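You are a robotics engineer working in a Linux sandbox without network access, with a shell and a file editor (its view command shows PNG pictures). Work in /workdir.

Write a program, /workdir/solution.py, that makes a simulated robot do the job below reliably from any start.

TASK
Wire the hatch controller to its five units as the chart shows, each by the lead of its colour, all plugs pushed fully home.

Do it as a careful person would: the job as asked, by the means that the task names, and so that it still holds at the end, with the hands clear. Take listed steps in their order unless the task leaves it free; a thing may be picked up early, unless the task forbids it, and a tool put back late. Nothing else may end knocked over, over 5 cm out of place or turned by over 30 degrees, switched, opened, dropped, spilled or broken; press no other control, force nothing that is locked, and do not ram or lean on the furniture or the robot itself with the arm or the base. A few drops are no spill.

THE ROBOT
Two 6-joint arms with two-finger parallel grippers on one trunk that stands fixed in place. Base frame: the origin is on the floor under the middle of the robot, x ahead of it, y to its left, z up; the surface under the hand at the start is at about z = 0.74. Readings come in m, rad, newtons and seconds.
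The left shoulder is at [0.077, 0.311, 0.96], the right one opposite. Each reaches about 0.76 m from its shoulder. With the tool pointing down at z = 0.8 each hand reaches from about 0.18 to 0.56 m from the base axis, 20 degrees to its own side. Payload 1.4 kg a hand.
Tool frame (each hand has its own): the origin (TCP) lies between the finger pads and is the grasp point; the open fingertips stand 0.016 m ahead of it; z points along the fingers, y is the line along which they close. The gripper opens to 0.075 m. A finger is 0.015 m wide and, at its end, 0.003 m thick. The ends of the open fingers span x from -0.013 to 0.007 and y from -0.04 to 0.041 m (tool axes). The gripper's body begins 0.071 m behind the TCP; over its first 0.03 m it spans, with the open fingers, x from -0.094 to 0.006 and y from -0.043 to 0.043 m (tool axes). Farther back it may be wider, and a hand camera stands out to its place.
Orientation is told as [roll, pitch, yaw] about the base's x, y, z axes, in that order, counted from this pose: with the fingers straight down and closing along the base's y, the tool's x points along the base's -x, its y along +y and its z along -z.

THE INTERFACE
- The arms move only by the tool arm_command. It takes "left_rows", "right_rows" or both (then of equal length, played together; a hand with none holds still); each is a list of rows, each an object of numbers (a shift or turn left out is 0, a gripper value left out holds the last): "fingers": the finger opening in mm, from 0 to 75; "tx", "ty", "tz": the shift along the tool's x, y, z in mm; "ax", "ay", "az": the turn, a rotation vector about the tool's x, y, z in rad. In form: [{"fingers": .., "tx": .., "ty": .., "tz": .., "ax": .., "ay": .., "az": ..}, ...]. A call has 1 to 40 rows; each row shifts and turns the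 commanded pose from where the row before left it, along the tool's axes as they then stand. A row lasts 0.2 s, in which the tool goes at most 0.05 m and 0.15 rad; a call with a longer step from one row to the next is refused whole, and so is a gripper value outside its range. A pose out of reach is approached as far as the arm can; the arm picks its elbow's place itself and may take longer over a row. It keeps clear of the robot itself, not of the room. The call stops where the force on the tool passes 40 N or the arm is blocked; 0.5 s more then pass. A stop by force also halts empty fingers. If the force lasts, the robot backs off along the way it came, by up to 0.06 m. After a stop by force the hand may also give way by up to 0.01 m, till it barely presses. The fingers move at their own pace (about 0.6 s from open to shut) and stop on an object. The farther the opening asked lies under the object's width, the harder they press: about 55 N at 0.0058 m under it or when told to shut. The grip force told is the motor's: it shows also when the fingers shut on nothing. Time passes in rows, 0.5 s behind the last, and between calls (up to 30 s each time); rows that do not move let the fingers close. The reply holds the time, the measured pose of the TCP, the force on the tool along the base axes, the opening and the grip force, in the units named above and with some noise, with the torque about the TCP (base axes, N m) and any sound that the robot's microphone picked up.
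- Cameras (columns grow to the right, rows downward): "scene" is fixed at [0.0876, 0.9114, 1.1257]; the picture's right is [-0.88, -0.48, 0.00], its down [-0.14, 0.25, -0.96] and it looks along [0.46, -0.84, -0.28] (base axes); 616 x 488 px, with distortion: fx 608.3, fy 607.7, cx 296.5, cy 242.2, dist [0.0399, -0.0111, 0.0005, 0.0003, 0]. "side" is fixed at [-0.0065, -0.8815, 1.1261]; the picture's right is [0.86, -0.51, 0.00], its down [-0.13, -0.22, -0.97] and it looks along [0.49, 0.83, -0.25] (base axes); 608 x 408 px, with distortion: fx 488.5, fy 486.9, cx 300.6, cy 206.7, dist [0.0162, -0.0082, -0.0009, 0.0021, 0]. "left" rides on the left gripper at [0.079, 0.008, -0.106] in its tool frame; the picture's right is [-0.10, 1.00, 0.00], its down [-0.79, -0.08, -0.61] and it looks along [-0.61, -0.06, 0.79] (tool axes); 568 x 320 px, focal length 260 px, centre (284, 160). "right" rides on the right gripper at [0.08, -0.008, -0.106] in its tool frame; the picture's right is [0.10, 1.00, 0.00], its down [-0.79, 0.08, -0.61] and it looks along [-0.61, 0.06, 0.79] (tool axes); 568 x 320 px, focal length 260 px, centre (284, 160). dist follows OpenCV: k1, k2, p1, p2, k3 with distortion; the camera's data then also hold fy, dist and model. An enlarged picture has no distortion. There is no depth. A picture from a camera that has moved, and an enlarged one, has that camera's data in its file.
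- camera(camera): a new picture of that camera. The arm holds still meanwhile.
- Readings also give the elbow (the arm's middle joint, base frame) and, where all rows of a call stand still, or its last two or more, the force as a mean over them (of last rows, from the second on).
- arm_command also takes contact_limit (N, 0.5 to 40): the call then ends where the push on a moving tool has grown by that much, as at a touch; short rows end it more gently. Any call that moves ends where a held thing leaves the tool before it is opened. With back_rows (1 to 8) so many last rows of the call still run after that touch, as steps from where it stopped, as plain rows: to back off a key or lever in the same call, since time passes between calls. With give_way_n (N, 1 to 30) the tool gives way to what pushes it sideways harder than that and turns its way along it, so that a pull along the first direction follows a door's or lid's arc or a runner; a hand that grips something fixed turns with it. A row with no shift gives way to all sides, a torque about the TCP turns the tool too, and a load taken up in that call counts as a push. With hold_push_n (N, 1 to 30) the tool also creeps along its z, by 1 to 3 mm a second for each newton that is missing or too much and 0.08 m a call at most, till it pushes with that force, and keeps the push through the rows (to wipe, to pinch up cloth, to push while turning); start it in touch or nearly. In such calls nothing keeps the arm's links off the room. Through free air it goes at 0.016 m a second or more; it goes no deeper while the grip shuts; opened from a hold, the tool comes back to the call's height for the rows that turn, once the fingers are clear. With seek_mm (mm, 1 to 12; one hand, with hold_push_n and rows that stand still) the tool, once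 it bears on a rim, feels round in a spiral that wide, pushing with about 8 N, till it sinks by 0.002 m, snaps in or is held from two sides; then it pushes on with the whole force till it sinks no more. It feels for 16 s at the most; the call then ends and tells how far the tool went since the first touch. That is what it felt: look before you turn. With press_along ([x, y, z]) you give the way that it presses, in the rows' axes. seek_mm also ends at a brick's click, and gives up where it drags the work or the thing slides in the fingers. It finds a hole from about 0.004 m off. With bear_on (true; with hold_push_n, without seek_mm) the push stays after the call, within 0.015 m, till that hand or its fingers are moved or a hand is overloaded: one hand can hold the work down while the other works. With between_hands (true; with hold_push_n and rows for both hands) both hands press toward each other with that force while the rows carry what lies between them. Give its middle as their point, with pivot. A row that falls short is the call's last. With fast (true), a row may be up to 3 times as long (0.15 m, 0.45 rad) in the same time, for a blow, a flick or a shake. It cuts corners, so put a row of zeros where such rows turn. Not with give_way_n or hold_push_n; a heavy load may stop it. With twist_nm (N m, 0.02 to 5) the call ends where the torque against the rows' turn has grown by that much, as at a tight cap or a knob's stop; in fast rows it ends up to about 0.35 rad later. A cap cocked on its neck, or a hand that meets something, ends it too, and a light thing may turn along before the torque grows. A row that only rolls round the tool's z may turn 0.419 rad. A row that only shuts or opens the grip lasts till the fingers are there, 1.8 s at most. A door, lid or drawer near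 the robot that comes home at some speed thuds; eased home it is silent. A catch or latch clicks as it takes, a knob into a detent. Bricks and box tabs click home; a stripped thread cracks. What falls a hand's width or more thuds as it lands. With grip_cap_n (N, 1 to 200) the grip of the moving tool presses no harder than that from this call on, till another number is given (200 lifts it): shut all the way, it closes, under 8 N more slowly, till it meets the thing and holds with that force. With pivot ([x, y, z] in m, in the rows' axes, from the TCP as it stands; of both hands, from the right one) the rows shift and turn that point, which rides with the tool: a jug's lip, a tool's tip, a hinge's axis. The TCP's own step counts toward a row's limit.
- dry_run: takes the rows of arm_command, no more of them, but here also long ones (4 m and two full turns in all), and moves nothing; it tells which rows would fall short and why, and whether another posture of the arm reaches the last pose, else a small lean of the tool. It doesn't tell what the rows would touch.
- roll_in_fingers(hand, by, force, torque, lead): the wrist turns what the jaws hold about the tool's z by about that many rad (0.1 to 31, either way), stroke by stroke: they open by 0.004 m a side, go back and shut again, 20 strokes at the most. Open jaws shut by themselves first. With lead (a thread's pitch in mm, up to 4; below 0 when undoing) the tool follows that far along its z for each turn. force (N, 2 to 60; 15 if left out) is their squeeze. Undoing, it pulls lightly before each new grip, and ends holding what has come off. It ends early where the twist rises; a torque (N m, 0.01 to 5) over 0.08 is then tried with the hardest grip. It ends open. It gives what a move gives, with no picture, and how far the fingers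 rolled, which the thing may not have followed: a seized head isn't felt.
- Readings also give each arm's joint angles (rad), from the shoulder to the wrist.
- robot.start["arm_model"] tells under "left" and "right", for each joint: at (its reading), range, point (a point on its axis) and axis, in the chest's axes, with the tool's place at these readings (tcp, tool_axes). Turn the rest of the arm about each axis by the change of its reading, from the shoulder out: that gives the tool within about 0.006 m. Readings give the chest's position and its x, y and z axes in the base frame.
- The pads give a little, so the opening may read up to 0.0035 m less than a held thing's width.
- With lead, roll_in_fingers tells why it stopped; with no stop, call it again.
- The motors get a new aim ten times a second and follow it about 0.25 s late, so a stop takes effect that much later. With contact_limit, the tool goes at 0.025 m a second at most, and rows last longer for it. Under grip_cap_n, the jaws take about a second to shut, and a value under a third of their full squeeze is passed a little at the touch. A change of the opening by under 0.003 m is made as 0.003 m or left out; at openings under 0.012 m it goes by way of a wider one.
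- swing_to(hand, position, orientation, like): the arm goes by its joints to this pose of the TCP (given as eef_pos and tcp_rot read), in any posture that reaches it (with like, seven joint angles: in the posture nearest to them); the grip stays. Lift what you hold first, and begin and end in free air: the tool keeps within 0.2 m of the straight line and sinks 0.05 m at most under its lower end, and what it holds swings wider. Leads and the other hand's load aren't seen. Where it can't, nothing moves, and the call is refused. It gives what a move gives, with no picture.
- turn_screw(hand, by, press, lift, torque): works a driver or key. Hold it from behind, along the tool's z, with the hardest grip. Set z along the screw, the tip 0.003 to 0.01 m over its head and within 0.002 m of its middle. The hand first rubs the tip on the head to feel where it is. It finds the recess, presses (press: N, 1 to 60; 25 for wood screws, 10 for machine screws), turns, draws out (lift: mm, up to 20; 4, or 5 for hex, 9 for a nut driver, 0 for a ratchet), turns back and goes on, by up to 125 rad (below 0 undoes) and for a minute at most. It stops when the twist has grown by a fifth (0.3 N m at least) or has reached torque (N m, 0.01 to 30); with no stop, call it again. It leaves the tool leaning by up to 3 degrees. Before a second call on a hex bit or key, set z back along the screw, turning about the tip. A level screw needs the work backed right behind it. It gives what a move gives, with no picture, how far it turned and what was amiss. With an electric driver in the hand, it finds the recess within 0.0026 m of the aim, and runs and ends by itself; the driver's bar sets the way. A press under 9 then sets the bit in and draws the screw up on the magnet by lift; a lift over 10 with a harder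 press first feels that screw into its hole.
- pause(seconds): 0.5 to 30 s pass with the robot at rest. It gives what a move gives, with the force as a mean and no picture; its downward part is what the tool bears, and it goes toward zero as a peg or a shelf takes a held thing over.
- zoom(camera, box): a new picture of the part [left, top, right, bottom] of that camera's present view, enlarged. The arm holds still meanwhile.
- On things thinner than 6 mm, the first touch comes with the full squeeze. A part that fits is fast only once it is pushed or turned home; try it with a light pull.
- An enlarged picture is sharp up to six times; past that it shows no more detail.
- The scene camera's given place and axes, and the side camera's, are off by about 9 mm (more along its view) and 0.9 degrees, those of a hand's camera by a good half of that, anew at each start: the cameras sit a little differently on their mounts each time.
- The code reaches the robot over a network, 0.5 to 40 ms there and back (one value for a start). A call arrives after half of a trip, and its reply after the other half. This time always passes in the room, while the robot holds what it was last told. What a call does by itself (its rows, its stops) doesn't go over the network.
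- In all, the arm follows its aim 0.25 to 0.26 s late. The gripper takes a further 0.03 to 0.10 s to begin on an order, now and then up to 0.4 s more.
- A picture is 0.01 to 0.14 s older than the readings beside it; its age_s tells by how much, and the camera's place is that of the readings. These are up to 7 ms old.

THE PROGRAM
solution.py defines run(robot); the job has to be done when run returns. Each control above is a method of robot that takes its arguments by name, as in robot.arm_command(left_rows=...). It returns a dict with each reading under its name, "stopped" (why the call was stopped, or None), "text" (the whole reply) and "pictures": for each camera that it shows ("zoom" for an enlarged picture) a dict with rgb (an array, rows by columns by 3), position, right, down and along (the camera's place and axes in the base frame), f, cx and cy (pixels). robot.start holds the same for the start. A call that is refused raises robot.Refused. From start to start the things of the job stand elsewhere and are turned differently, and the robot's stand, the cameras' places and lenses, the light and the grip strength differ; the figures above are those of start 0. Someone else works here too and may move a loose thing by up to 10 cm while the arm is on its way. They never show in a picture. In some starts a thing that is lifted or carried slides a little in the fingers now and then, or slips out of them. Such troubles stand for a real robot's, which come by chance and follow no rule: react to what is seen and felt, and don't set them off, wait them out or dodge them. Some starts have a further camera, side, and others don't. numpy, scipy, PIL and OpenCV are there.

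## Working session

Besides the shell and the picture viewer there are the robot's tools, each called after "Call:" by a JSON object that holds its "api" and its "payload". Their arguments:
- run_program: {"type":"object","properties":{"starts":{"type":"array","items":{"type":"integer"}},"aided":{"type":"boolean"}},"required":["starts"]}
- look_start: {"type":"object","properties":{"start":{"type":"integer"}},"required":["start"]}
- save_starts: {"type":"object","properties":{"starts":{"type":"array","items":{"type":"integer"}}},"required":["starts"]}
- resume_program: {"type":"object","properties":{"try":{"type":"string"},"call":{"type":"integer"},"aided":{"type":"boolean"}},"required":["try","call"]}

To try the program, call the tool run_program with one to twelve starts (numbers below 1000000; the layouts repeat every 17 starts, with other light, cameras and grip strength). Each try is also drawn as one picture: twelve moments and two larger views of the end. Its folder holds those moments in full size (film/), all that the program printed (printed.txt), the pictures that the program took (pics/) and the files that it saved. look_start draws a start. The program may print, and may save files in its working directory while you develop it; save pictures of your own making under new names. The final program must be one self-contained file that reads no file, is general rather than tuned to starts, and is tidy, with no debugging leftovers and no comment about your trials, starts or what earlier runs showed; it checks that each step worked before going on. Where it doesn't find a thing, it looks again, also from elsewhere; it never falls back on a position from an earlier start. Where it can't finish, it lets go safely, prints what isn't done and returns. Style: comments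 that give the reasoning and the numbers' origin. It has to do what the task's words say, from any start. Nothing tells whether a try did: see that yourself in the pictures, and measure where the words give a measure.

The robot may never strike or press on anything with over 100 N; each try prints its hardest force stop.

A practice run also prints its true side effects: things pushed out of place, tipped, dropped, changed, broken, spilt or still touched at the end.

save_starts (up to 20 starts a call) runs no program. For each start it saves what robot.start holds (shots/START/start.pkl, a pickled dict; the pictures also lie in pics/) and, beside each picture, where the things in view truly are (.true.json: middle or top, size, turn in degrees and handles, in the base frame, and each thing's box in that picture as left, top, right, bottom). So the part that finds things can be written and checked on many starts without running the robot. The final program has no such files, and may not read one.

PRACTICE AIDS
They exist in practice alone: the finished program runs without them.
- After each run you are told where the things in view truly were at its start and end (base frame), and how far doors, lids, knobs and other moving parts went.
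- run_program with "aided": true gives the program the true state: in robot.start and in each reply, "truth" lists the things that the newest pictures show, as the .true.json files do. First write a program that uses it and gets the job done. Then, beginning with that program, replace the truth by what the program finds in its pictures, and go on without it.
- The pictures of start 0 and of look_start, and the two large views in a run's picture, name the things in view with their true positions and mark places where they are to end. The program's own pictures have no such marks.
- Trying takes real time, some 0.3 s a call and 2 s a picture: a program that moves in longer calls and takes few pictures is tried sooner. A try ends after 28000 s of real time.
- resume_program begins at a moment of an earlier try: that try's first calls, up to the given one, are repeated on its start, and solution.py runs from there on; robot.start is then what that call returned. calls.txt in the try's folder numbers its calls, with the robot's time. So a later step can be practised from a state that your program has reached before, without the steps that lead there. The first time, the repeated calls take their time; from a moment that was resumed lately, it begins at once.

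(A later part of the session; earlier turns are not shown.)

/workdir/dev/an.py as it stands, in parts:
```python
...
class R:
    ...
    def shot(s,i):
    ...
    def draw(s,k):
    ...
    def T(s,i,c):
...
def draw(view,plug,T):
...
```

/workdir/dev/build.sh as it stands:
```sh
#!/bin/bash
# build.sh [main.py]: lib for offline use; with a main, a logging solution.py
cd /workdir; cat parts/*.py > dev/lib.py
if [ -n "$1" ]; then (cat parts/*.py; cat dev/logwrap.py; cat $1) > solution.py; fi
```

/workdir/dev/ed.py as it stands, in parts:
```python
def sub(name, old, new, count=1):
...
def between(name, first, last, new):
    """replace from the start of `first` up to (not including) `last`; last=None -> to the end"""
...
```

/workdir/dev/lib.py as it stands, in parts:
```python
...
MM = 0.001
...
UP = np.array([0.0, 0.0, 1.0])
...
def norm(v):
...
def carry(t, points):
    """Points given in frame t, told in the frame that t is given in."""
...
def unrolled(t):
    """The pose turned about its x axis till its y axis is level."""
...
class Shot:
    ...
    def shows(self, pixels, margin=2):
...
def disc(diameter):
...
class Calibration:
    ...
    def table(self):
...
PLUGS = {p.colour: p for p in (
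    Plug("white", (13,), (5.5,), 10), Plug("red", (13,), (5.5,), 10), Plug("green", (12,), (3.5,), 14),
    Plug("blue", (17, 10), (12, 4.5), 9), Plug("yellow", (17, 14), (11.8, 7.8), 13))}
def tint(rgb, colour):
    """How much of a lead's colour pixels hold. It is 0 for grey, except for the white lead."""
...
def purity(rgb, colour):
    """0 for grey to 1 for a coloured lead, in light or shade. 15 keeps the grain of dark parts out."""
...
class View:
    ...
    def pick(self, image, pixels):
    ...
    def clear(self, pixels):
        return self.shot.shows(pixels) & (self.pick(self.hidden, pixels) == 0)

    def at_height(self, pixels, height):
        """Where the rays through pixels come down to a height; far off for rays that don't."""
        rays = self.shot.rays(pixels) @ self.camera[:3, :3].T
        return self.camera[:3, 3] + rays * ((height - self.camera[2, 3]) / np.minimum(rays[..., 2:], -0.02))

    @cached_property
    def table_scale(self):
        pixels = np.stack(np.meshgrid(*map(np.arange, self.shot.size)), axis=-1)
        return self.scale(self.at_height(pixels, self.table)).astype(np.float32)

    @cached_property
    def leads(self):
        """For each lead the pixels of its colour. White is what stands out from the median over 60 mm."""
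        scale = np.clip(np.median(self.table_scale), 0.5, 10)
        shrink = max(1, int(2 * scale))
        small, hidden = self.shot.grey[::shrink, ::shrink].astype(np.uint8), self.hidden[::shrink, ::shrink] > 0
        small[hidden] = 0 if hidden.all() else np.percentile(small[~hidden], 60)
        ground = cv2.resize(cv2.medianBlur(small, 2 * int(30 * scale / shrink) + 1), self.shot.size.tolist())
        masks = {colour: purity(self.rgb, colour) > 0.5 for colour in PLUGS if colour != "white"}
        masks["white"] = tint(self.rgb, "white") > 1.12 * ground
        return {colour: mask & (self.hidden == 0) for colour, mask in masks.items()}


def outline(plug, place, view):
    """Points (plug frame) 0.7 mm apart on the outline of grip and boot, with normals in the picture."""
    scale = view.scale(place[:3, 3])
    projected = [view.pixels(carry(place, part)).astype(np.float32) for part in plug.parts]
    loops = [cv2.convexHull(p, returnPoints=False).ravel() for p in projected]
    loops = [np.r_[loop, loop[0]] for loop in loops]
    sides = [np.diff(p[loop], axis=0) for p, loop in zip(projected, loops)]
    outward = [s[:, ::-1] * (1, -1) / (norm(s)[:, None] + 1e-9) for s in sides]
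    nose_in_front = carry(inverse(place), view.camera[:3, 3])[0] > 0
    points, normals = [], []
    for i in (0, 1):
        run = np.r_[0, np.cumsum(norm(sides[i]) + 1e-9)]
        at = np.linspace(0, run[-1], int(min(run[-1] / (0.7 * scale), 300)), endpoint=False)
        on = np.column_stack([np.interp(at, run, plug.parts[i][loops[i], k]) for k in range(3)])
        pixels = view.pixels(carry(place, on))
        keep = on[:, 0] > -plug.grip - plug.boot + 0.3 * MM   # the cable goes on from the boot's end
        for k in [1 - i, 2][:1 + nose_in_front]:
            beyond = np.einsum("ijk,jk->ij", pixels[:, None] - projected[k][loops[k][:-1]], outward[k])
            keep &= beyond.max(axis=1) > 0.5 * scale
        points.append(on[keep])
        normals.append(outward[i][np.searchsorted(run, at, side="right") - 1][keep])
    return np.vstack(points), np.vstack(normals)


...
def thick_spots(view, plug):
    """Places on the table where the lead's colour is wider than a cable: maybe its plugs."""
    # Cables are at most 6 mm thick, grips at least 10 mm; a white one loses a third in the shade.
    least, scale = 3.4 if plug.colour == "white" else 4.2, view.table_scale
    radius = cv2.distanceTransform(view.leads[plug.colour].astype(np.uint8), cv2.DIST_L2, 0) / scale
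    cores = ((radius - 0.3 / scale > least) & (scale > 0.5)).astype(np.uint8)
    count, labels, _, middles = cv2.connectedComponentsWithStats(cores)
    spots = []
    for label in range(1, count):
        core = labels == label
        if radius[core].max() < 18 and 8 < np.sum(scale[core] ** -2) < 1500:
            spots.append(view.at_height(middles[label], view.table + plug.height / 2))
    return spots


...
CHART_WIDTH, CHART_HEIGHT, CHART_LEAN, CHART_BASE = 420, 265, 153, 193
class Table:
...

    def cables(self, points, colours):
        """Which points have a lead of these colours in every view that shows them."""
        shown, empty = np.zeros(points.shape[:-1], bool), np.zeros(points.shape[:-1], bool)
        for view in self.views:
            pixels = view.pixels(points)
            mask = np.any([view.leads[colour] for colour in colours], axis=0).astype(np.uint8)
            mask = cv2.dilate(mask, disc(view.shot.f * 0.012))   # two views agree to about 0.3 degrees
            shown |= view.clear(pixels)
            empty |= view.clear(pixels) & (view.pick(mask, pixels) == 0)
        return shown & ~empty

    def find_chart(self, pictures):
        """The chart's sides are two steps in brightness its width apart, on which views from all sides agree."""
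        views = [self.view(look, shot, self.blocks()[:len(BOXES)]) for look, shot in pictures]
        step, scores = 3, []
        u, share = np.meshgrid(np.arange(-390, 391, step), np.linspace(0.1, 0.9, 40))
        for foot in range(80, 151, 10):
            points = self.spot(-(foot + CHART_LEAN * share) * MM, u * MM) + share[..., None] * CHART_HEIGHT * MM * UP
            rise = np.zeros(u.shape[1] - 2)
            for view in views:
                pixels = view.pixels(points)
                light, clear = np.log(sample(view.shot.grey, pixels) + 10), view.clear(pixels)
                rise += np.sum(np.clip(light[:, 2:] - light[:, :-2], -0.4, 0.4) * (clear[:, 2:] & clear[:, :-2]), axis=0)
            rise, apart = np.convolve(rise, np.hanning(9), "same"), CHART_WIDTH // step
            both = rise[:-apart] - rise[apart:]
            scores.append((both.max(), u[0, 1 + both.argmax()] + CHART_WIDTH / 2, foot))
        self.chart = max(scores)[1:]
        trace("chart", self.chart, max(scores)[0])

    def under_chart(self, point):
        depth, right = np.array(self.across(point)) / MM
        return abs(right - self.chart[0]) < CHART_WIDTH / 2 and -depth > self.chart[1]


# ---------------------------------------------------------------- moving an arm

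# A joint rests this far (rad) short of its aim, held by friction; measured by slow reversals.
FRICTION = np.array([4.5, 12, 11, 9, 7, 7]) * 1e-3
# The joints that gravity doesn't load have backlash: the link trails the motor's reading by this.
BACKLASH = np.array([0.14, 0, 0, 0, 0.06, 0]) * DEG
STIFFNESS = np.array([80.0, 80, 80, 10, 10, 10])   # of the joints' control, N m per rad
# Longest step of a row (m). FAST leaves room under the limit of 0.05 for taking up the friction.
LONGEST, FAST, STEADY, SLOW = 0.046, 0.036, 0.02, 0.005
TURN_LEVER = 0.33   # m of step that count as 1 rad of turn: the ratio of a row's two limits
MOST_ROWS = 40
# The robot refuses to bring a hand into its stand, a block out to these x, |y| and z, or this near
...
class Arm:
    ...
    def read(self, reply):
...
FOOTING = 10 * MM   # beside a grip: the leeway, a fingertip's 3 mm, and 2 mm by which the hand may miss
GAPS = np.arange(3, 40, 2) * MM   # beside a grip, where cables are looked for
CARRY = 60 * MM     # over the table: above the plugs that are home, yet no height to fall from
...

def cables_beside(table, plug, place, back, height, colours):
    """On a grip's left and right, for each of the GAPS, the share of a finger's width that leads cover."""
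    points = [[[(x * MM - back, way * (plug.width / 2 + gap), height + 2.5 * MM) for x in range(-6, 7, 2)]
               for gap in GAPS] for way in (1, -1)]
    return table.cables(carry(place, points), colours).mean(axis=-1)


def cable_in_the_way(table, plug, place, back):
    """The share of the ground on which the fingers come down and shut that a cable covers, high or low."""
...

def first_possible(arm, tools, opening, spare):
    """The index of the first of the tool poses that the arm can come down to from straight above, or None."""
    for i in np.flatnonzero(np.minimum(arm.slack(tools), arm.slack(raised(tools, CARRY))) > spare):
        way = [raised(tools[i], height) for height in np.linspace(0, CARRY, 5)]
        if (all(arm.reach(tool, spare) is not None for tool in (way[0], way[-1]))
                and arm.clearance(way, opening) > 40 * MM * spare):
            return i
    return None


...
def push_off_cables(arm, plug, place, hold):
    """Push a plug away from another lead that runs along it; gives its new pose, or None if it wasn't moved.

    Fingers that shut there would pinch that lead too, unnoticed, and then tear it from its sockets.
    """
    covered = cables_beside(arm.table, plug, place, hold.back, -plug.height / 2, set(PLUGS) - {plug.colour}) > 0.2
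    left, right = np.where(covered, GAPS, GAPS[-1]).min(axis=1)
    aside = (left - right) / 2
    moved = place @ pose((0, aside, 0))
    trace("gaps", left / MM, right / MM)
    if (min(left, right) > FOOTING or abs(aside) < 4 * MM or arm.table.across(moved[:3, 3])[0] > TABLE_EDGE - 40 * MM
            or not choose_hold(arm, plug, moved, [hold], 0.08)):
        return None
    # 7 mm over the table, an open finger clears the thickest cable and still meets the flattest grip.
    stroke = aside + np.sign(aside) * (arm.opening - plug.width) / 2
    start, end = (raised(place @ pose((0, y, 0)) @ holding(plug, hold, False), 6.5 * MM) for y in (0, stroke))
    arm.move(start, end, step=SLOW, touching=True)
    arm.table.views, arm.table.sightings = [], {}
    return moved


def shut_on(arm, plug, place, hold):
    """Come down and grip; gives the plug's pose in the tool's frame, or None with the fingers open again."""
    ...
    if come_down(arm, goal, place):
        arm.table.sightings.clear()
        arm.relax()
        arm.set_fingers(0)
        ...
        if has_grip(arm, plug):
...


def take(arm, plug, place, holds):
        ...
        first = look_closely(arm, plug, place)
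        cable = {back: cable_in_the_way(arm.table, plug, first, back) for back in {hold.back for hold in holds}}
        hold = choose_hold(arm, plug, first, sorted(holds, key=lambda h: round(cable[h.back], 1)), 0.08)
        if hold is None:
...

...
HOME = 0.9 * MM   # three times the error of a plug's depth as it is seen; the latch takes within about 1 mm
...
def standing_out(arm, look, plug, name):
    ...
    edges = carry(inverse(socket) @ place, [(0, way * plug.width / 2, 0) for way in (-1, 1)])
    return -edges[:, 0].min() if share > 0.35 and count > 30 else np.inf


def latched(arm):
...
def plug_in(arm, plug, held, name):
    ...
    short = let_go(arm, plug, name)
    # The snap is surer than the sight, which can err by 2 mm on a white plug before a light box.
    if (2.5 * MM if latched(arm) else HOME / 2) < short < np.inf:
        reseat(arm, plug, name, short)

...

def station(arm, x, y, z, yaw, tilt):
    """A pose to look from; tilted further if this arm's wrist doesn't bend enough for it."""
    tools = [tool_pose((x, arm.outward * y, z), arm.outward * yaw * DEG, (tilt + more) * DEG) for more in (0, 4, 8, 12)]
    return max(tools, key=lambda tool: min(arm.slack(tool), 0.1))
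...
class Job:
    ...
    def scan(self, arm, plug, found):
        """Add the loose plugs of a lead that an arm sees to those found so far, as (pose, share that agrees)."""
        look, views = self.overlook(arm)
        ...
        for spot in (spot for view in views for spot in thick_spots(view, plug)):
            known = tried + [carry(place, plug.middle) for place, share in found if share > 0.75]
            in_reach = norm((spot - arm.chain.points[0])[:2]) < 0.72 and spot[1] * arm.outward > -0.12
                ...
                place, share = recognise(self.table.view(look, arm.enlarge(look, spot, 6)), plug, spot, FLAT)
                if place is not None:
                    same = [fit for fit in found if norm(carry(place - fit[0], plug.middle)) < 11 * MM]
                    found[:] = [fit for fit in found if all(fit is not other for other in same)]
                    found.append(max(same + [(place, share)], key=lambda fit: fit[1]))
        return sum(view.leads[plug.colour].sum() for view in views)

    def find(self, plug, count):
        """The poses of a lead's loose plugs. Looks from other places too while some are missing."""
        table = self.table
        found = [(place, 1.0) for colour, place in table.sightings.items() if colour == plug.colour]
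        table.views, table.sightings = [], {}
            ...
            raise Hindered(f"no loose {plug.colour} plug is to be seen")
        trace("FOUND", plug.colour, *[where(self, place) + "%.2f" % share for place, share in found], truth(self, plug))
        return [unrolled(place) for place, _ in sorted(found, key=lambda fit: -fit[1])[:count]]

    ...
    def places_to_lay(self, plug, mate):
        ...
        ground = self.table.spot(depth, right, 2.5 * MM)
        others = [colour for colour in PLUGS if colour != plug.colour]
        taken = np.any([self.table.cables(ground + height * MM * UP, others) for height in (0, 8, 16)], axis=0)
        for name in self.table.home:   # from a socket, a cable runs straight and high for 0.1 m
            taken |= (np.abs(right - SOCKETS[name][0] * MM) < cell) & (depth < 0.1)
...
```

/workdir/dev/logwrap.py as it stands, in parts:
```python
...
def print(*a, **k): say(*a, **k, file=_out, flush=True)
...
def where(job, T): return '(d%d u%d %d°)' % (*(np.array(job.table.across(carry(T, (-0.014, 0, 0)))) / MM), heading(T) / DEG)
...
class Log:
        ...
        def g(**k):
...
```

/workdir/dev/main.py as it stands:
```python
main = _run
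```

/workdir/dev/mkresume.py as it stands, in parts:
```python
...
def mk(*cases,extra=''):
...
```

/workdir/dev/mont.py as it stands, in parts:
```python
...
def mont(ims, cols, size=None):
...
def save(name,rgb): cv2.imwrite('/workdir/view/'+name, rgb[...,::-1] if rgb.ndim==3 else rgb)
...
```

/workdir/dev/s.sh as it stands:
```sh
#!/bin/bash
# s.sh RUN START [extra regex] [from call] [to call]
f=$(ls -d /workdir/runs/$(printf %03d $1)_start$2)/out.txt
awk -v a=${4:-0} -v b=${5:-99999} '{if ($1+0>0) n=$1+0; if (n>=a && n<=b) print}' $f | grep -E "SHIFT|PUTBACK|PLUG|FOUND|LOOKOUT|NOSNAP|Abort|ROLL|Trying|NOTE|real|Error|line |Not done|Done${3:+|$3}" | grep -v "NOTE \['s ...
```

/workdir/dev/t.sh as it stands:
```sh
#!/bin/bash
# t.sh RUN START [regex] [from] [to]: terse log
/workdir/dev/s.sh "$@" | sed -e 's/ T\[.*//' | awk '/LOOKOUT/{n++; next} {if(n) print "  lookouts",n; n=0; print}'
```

View /workdir/view/a.png

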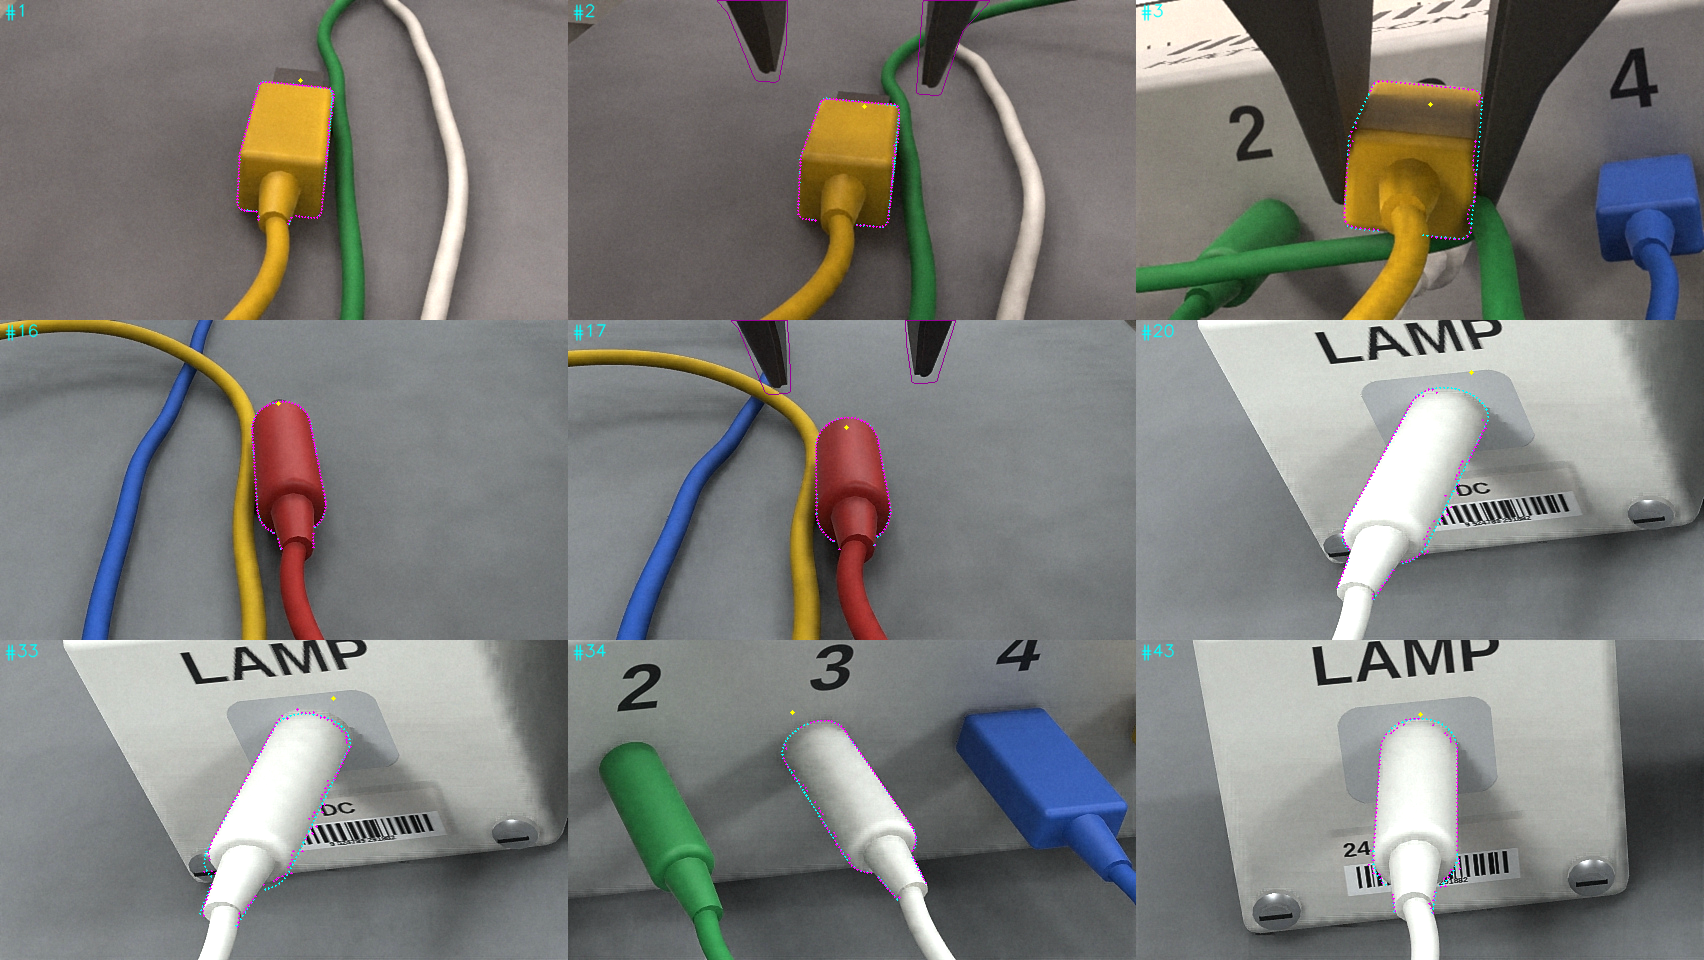

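```bash
cd /workdir && dev/py <<'EOF'
from ed import *
between('60','def cables_beside','def first_possible','''def cables_beside(table, plug, place, back):
    """On a grip's left and right, for each of the GAPS, the share of a fingertip's room that other leads seem to fill.

    It goes by the last close look: along the plug, that shows the gaps well but not the heights.
    """
    points = [[[(x * MM - back, way * (plug.width / 2 + gap), z * MM - plug.height / 2)
                for x in range(-6, 7, 3) for z in (2, 6, 10)] for gap in GAPS] for way in (1, -1)]
    return cables(table.views[-1:], carry(place, points), plug).mean(axis=-1)


''')
sub('60','GAPS = np.arange(3, 40, 2)','GAPS = np.arange(1, 40, 2)')
sub('60','''cables_beside(arm.table, plug, place, hold.back, -plug.height / 2, set(PLUGS) - {plug.colour}) > 0.2''','''cables_beside(arm.table, plug, place, hold.back) > 0.3''')
sub('60','''        cable = {back: cable_in_the_way(arm.table, plug, first, back) for back in {hold.back for hold in holds}}
''','''        cable = {h.back: cables_beside(arm.table, plug, first, h.back)[:, GAPS < FOOTING].mean() for h in holds}
''')
sub('60','''    arm.table.views, arm.table.sightings = [], {}
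    return moved''','''    arm.table.sightings.clear()
    return moved''')
between('45','    def cables(self','    def find_chart','')
sub('45','''        return abs(right - self.chart[0]) < CHART_WIDTH / 2 and -depth > self.chart[1]
''','''        return abs(right - self.chart[0]) < CHART_WIDTH / 2 and -depth > self.chart[1]


def cables(views, points, plug):
    """Which points have another lead than the plug's own in every view that shows them."""
    shown, empty = np.zeros((2, *points.shape[:-1]), bool)
    for view in views:
        pixels = view.pixels(points)
        mask = np.any([lead for colour, lead in view.leads.items() if colour != plug.colour], axis=0)
        mask = cv2.dilate(mask.astype(np.uint8), disc(view.shot.f * 0.012))   # two views agree to about 0.3 degrees
        shown |= view.clear(pixels)
        empty |= view.clear(pixels) & (view.pick(mask, pixels) == 0)
    return shown & ~empty
''')
sub('80','''        others = [colour for colour in PLUGS if colour != plug.colour]
        taken = np.any([self.table.cables(ground + height * MM * UP, others) for height in (0, 8, 16)], axis=0)
''','''        taken = np.any([cables(self.table.views, ground + height * MM * UP, plug) for height in (0, 8, 16)], axis=0)
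''')
sub('70','''    return -edges[:, 0].min() if share > 0.35 and count > 30 else np.inf
''','''    shade = 1.2 * MM * (plug.colour == "white")   # before a light box, a white plug's shaded end is lost
    return -edges[:, 0].min() - shade if share > 0.35 and count > 30 else np.inf
''')
sub('70','''    # The snap is surer than the sight, which can err by 2 mm on a white plug before a light box.
    if (2.5 * MM if latched(arm) else HOME / 2) < short < np.inf:
''','''    if not latched(arm) or 2 * HOME < short < np.inf:   # the snap is surer than the sight
''')
EOF
dev/build.sh; dev/py <<'EOF'
import re
class TT: pass
for n,st in ((16,17),(16,20),(16,22),(16,24),(16,26),(16,33),(16,48),(16,52),(19,17),(20,22)):
    r=R(n,st); L=open(r.dir+'/out.txt').read().split('\n'); L=[l for l in L if ' gaps ' not in l]
    for a,b in zip(L,L[1:]):
        if ' close ' in a and ' down ' in b:
            k=int(a.split('#')[1]); e=r.extra[k]; T=TT(); T.views=[r.view(k)]
            c=cables_beside(T,PLUGS[e['plug']],unrolled(e['place']),16*MM); g=np.where(c>0.3,GAPS,GAPS[-1]).min(axis=1)/MM
            if g.min()<14: print(n,st,k,e['plug'],g,round(c[:,GAPS<FOOTING].mean(),2),b.split('down')[1])
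from mkresume import mk
mk((16,17,699),(16,52,973),(16,22,635,'port 5'),(16,26,740))
EOF
```

```text
16 17 21 blue [ 9. 39.] 0.08  [0.09 1.5  1.33] 
16 17 52 green [39.  9.] 0.08  [-0.59  0.53 -0.34] 
16 17 56 green [33. 11.] 0.02  [-0.27  0.96  0.42] 
16 17 66 blue [ 9. 39.] 0.07  [-1.48 -0.95  0.11] 
16 17 82 yellow [39.  1.] 0.2  [ 1.18  0.66 -0.37] 
16 17 91 red [3. 1.] 0.51  [-0.83 -0.26 -0.7 ] 
16 20 46 green [39.  7.] 0.13  [ 0.12  1.01 -0.15] 
16 20 56 blue [ 9. 39.] 0.07  [ 0.2  -0.95  1.02] 
16 20 63 yellow [11. 39.] 0.03  [ 2.6  -0.41 -1.18] 
16 20 72 yellow [39.  1.] 0.31  [0.78 0.11 3.22] 
16 20 88 red [5. 3.] 0.57  [ 2.37 -0.29  4.24] 
16 20 90 red [5. 1.] 0.55  [-1.21  0.19  3.25] 
16 22 38 green [9. 9.] 0.17  [-1.4  -0.45 -0.49] 
16 22 42 green [39.  7.] 0.15  [-0.7   1.53 -0.23] 
16 22 47 green [13. 39.] 0.0  [-1.1  -1.15 -0.03] 
16 22 52 blue [ 5. 39.] 0.17  [-1.14 -0.7  -1.31] 
16 22 73 yellow [39.  1.] 0.26  [-0.73  0.42  2.77] 
16 24 63 blue [11. 39.] 0.03  [-2.06 -1.99 -0.81] 
16 24 85 yellow [39.  5.] 0.22  [-1.74  1.8   0.07] 
16 24 99 red [39. 11.] 0.02  [ 0.14  0.17 -0.59] 
16 24 106 red [15. 11.] 0.07  [ 0.48 -2.38  0.03] 
16 26 29 green [11.  3.] 0.17  [ 2.04 -1.58  1.7 ] 
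16 26 39 blue [ 7. 39.] 0.09  [-0.94 -0.55  0.18] 
16 26 71 red [ 7. 39.] 0.14  [ 0.4   0.96 -0.43] 
16 26 75 red [39. 13.] 0.01  [-0.12  1.8   0.07] 
16 26 80 red [ 1. 19.] 0.31  [ 1.23 -2.29  3.54] 
16 33 24 blue [39. 11.] 0.05  [-1.87  0.43 -0.09] 
16 33 49 green [11. 39.] 0.04  [-2.31 -0.31  0.76] 
16 33 53 green [39. 11.] 0.0  [ 1.1   1.05 -0.  ] 
16 33 63 blue [11. 39.] 0.09  [-1.86 -0.86  0.77] 
16 33 89 yellow [29. 11.] 0.06  [-2.41 -0.56  0.04] 
16 33 99 red [33.  9.] 0.05  [0.37 0.82 0.32] 
16 33 104 red [ 1. 17.] 0.29  [0.28 0.17 0.24] 
16 48 60 green [11.  9.] 0.18  [ 0.39 -0.34  1.41] 
16 48 64 green [37. 13.] 0.01  [ 0.11  0.99 -0.35] 
16 48 74 blue [ 9. 39.] 0.07  [ 0.14 -0.79  1.13] 
16 48 107 red [ 5. 39.] 0.15  [-3.24  1.75  4.06] 
16 48 111 red [17.  9.] 0.05  [ 1.02  0.38 -0.82] 
16 48 118 red [ 7. 39.] 0.21  [1.18 0.32 1.34] 
16 52 24 blue [39.  5.] 0.25  [-0.42 -0.43 -0.48] 
16 52 60 green [7. 5.] 0.29  [-0.05  0.19  0.62] 
16 52 70 blue [ 9. 39.] 0.09  [-0.49 -1.17  0.62] 
16 52 85 yellow [39.  3.] 0.35  [0.19 1.63 1.96] 
16 52 110 red [19. 11.] 0.06  [-0.83  0.24  1.24] 
16 52 114 red [33.  9.] 0.06  [ 1.24  2.28 -0.21] 
16 52 119 red [ 1. 29.] 0.32  [ 0.76 -1.97  3.44] 
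16 52 137 blue [17.  1.] 0.26  [ 0.82 -0.39 -0.96] 
19 17 17 red [ 1. 39.] 0.19  [ 1.39 -0.71  4.02] 
20 22 2 yellow [39.  1.] 0.26  [-1.54  2.45  3.22] 
20 22 6 yellow [39. 13.] 0.01  [-1.35 -0.6  -0.34] 
016_start17 call 665
016_start52 call 962
016_start22 call 624
016_start26 call 674
```

Call:
{"api": "resume_program", "payload": {"try": "016_start22", "call": 624, "aided": true}}

```text
start 22: the program ran to its end; ended at 484 s after 61 calls; force stops 0; side effects: none; picture: runs/021_start22/film.png
truly, at the start (base frame, m): red lead middle [0.697, -0.483, 0.743]; red plug middle [0.633, -0.395, 0.746], turned 52.0 degrees; red plug middle [0.596, -0.442, 0.746], turned 52.0 degrees; green lead middle [0.274, -0.297, 0.742]; green plug middle [0.376, -0.252, 0.746], turned -82.0 degrees; green plug middle [0.385, -0.312, 0.746], turned -82.0 degrees; white lead middle [0.279, 0.227, 0.743]; white plug middle [0.367, 0.294, 0.746], turned -69.0 degrees; white plug middle [0.388, 0.238, 0.746], turned -69.0 degrees; yellow lead middle [0.497, 0.47, 0.743]; yellow plug middle [0.392, 0.434, 0.747], turned 124.0 degrees; yellow plug middle [0.426, 0.385, 0.747], turned 124.0 degrees; blue lead middle [0.296, 0.106, 0.744]; blue plug middle [0.398, 0.125, 0.745], turned -95.0 degrees; blue plug middle [0.401, 0.066, 0.745], turned -91.0 degrees; wiring chart middle [0.662, -0.035, 0.873], turned -91.0 degrees
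truly, at the end (base frame, m): red lead middle [0.697, -0.483, 0.743]; red plug middle [0.633, -0.395, 0.746], turned 52.0 degrees; red plug middle [0.596, -0.442, 0.746], turned 52.0 degrees; green lead middle [0.331, 0.118, 0.754]; green plug middle [0.442, 0.222, 0.778], turned -90.0 degrees; green plug middle [0.442, 0.038, 0.778], turned -90.0 degrees; white lead middle [0.339, 0.146, 0.753]; white plug middle [0.44, 0.3, 0.778], turned -90.0 degrees; white plug middle [0.44, 0.0, 0.778], turned -90.0 degrees; yellow lead middle [0.329, -0.116, 0.755]; yellow plug middle [0.441, -0.18, 0.778], turned -92.0 degrees; yellow plug middle [0.441, -0.076, 0.778], turned -90.0 degrees; blue lead middle [0.336, -0.163, 0.753]; blue plug middle [0.439, -0.038, 0.778], turned -90.0 degrees; blue plug middle [0.439, -0.294, 0.778], turned -92.0 degrees
EXC
```

```bash
cd /workdir; dev/t.sh 21 22 '.' | grep -v recognise | cut -c1-150 | head -32
```

```text
 11 0 FOUND yellow (d171 u-123 89°)1.00
 11 0 PLUG port 5 yellow right (d171 u-123 89°) F35 b16 
 15 442 close yellow 1.00 127 [ 3.75 -0.58 0.59 0.73 -0.39 0.42] #1
 15 442 hold F35 b19 {14: 0.26, 16: 0.26, 19: 0.25, 22: 0.25} 
 19 443 close yellow 0.93 105 [ 0.11 -0.2 0.47 0.49 0.11 -0.41] #2
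 19 443 gaps 39.00 1.00 
 24 448 close yellow 1.00 126 [-0.51 3.51 -0.05 0.66 -0.68 8.56] #3
 24 448 hold F35 b16 {14: 0.0, 16: 0.0, 19: 0.0, 22: 0.0} 
 28 449 close yellow 0.89 104 [ 1.15 0.38 -0.43 0.64 -0.31 -0.15] #4
 28 449 gaps 39.00 13.00 
 29 452 down [-3.47 1.57 0.52] 
 31 455 down [0.68 0.17 0.59] 
 33 456 width -0.90 
 39 464 held yellow [-1.25 0.13 0.63 0.47 0.96 0.74] 0.83 90 16.10 #5
 52 472 enter port 5 [0. 0.] [-3.53 0.63 1.37] [3.22 0. 0.07] [ 8.28 0.13 -0.1 ] 
 53 476 push 24 0.00 snap 
 59 479 seated port 5 [ 0.46 0.1 -0.29 1.32 -0.48 -0.11] 1.00 124 #6
Traceback (most recent call last):
 File "solution.py", line 2050, in run
 try: main(_L)
 ~~~~^^^^
 File "solution.py", line 2087, in main
 attempt(job.wire); print('Done' if not job.left_to_do() else 'Not done',job.left_to_do())
 ~~~~~~~^^^^^^^^^^
 File "solution.py", line 1993, in attempt
 step(*arguments)
 ~~~~^^^^^^^^^^^^
 File "solution.py", line 1978, in wire
 checkpoint(self, name)
 ~~~~~~~~~~^^^^^^^^^^^^
 File "solution.py", line 2084, in checkpoint
 if last in job.table.home: raise Abort('finished '+last)
```

```bash
cd /workdir && dev/py <<'EOF'
ims=[]
for st,ks in ((17,[66]),(20,[46,88]),(22,[38,52]),(26,[29]),(48,[107]),(52,[24,60])):
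    r=R(16,st)
    for k in ks:
        v=r.view(k); im=r.draw(k); m=v.leads['white'][::-1,::-1]; im[m]=(im[m]*0.5+np.array([127,0,127])).astype(np.uint8); ims.append(im[:,64:-64])
save('a.png',mont(ims,3))
EOF
```

```text
(no output)
```

View /workdir/view/a.png

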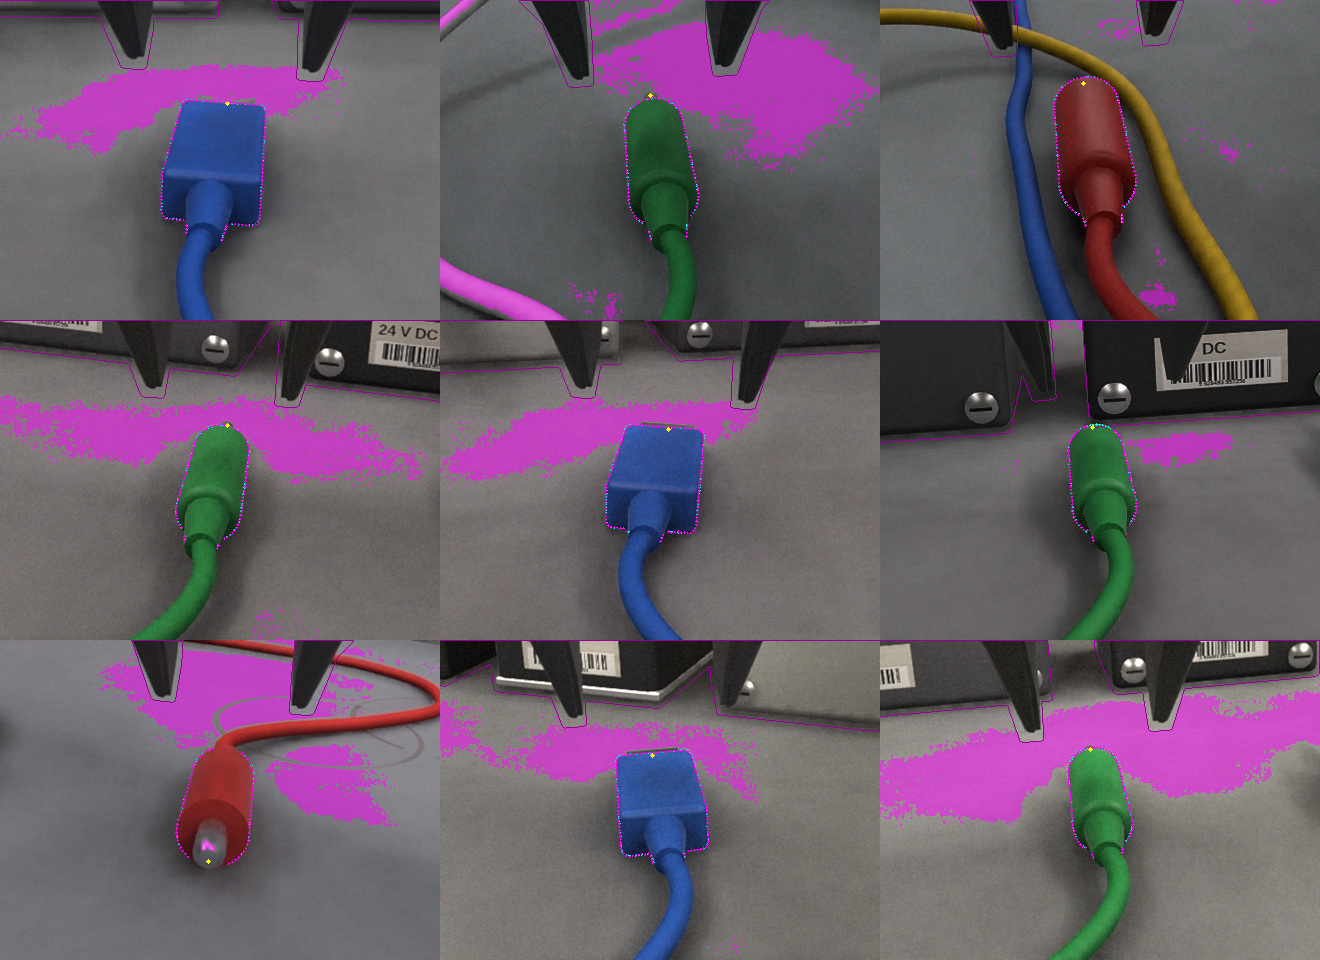

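```bash
cd /workdir && dev/py <<'EOF'
from ed import *
between('40','''    @cached_property
    def leads''','def outline','''    @cached_property
    def whiteness(self):
        """How many times lighter each pixel is than the median over 60 mm round it."""
        scale = np.clip(np.median(self.table_scale), 0.5, 10)
        shrink = max(1, int(2 * scale))
        small, hidden = self.shot.grey[::shrink, ::shrink].astype(np.uint8), self.hidden[::shrink, ::shrink] > 0
        small[hidden] = 0 if hidden.all() else np.percentile(small[~hidden], 60)
        ground = cv2.resize(cv2.medianBlur(small, 2 * int(30 * scale / shrink) + 1), self.shot.size.tolist())
        return tint(self.rgb, "white") / np.maximum(ground, 1)

    def lead(self, colour, least_white=1.12):
        """The pixels of a lead's colour. The default takes in a white lead's shaded side, and some lit table too."""
        mask = self.whiteness > least_white if colour == "white" else purity(self.rgb, colour) > 0.5
        return (mask & (self.hidden == 0)).astype(np.uint8)


''')
sub('40','view.leads[plug.colour].astype(np.uint8)','view.lead(plug.colour)')
sub('80','view.leads[plug.colour].sum()','view.lead(plug.colour).sum()')
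sub('45','''        mask = np.any([lead for colour, lead in view.leads.items() if colour != plug.colour], axis=0)
        mask = cv2.dilate(mask.astype(np.uint8), disc''','''        mask = np.max([view.lead(colour, least_white=1.3) for colour in PLUGS if colour != plug.colour], axis=0)
        mask = cv2.dilate(mask, disc''')
EOF
grep -n "leads\b" parts/*.py | grep -v '"""' | grep -v '#' | head; dev/build.sh; dev/py <<'EOF'
class TT: pass
for n,st in ((16,17),(16,20),(16,22),(16,24),(16,26),(16,33),(16,48),(16,52),(15,19),(15,31),(15,35),(15,45)):
    r=R(n,st); L=open(r.dir+'/out.txt').read().split('\n'); L=[l for l in L if ' gaps ' not in l]; W=[]; o=[]
    for a,b in zip(L,L[1:]):
        if ' close ' in a and ' down ' in b:
            k=int(a.split('#')[1]); e=r.extra[k]; T=TT(); T.views=[v:=r.view(k)]
            if e['plug']=='white': W.append(round(float(v.pick(v.whiteness,v.pixels(carry(e['place'],(-0.042,0,0.001))))),2))
            c=cables_beside(T,PLUGS[e['plug']],unrolled(e['place']),16*MM); g=np.where(c>0.3,GAPS,GAPS[-1]).min(axis=1)/MM
            if g.min()<10: o.append('%s#%d %d/%d'%(e['plug'],k,*g))
    print(n,st,W,o)
EOF
```

```text
16 17 [1.82, 1.65] ['yellow#82 39/1', 'red#91 3/1']
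16 20 [1.71, 1.74] ['yellow#72 39/1', 'red#88 5/3', 'red#90 5/1']
16 22 [1.88, 1.65] ['yellow#73 39/1']
16 24 [1.57, 1.88] ['yellow#85 39/5']
16 26 [] ['red#71 7/39', 'red#80 1/39']
16 33 [1.67, 1.79] ['red#104 1/39']
16 48 [1.55, 1.79] ['red#118 7/39']
16 52 [1.87, 1.78, 1.62, 1.75] ['yellow#85 39/3', 'red#119 1/39', 'blue#137 39/1']
15 19 [1.78, 1.78] ['red#84 9/39']
15 31 [1.82, 1.87, 1.7, 1.95, 1.61, 1.96] ['white#21 9/23', 'white#102 39/1']
15 35 [1.7, 1.85, 1.61] ['blue#68 9/39', 'yellow#86 39/3']
15 45 [1.83, 1.73, 1.78] []
```

```bash
cd /workdir && dev/py <<'EOF'
from ed import *
between('80','''                if place is not None:
                    same =''','        return sum(view.lead','''                if place is not None:
                    # A plug that lies up on a cable seems up to 42 mm from where another camera saw it.
                    apart = [norm(carry(place - fit.place, plug.middle)) / (11 * MM if fit.look is look else 42 * MM)
                             for fit in found]
                    same = [found.pop(int(np.argmin(apart)))] if min(apart, default=1) < 1 else []
                    found.append(max(same + [Sighting(place, share, look)], key=lambda fit: fit.share))
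''')
sub('80','''found so far, as (pose, share that agrees)."""''','''found so far; tells how much of it shows."""''')
sub('80','''[carry(place, plug.middle) for place, share in found if share > 0.75]''','''[carry(fit.place, plug.middle) for fit in found if fit.share > 0.75]''')
sub('80','''found = [(place, 1.0) for''','''found = [Sighting(place, 1.0, None) for''')
sub('80','''for place, share in found], truth''','''for place, share, _ in found], truth''')
sub('80','''[unrolled(place) for place, _ in sorted(found, key=lambda fit: -fit[1])[:count]]''','''[unrolled(fit.place) for fit in sorted(found, key=lambda fit: -fit.share)[:count]]''')
sub('80','''

def station(''','''Sighting = namedtuple("Sighting", "place share look")   # share: of the plug's outline, that agrees with the picture


def station(''')
EOF
dev/build.sh dev/main.py; cp -r parts dev/parts_022
```

```text
(no output)
```

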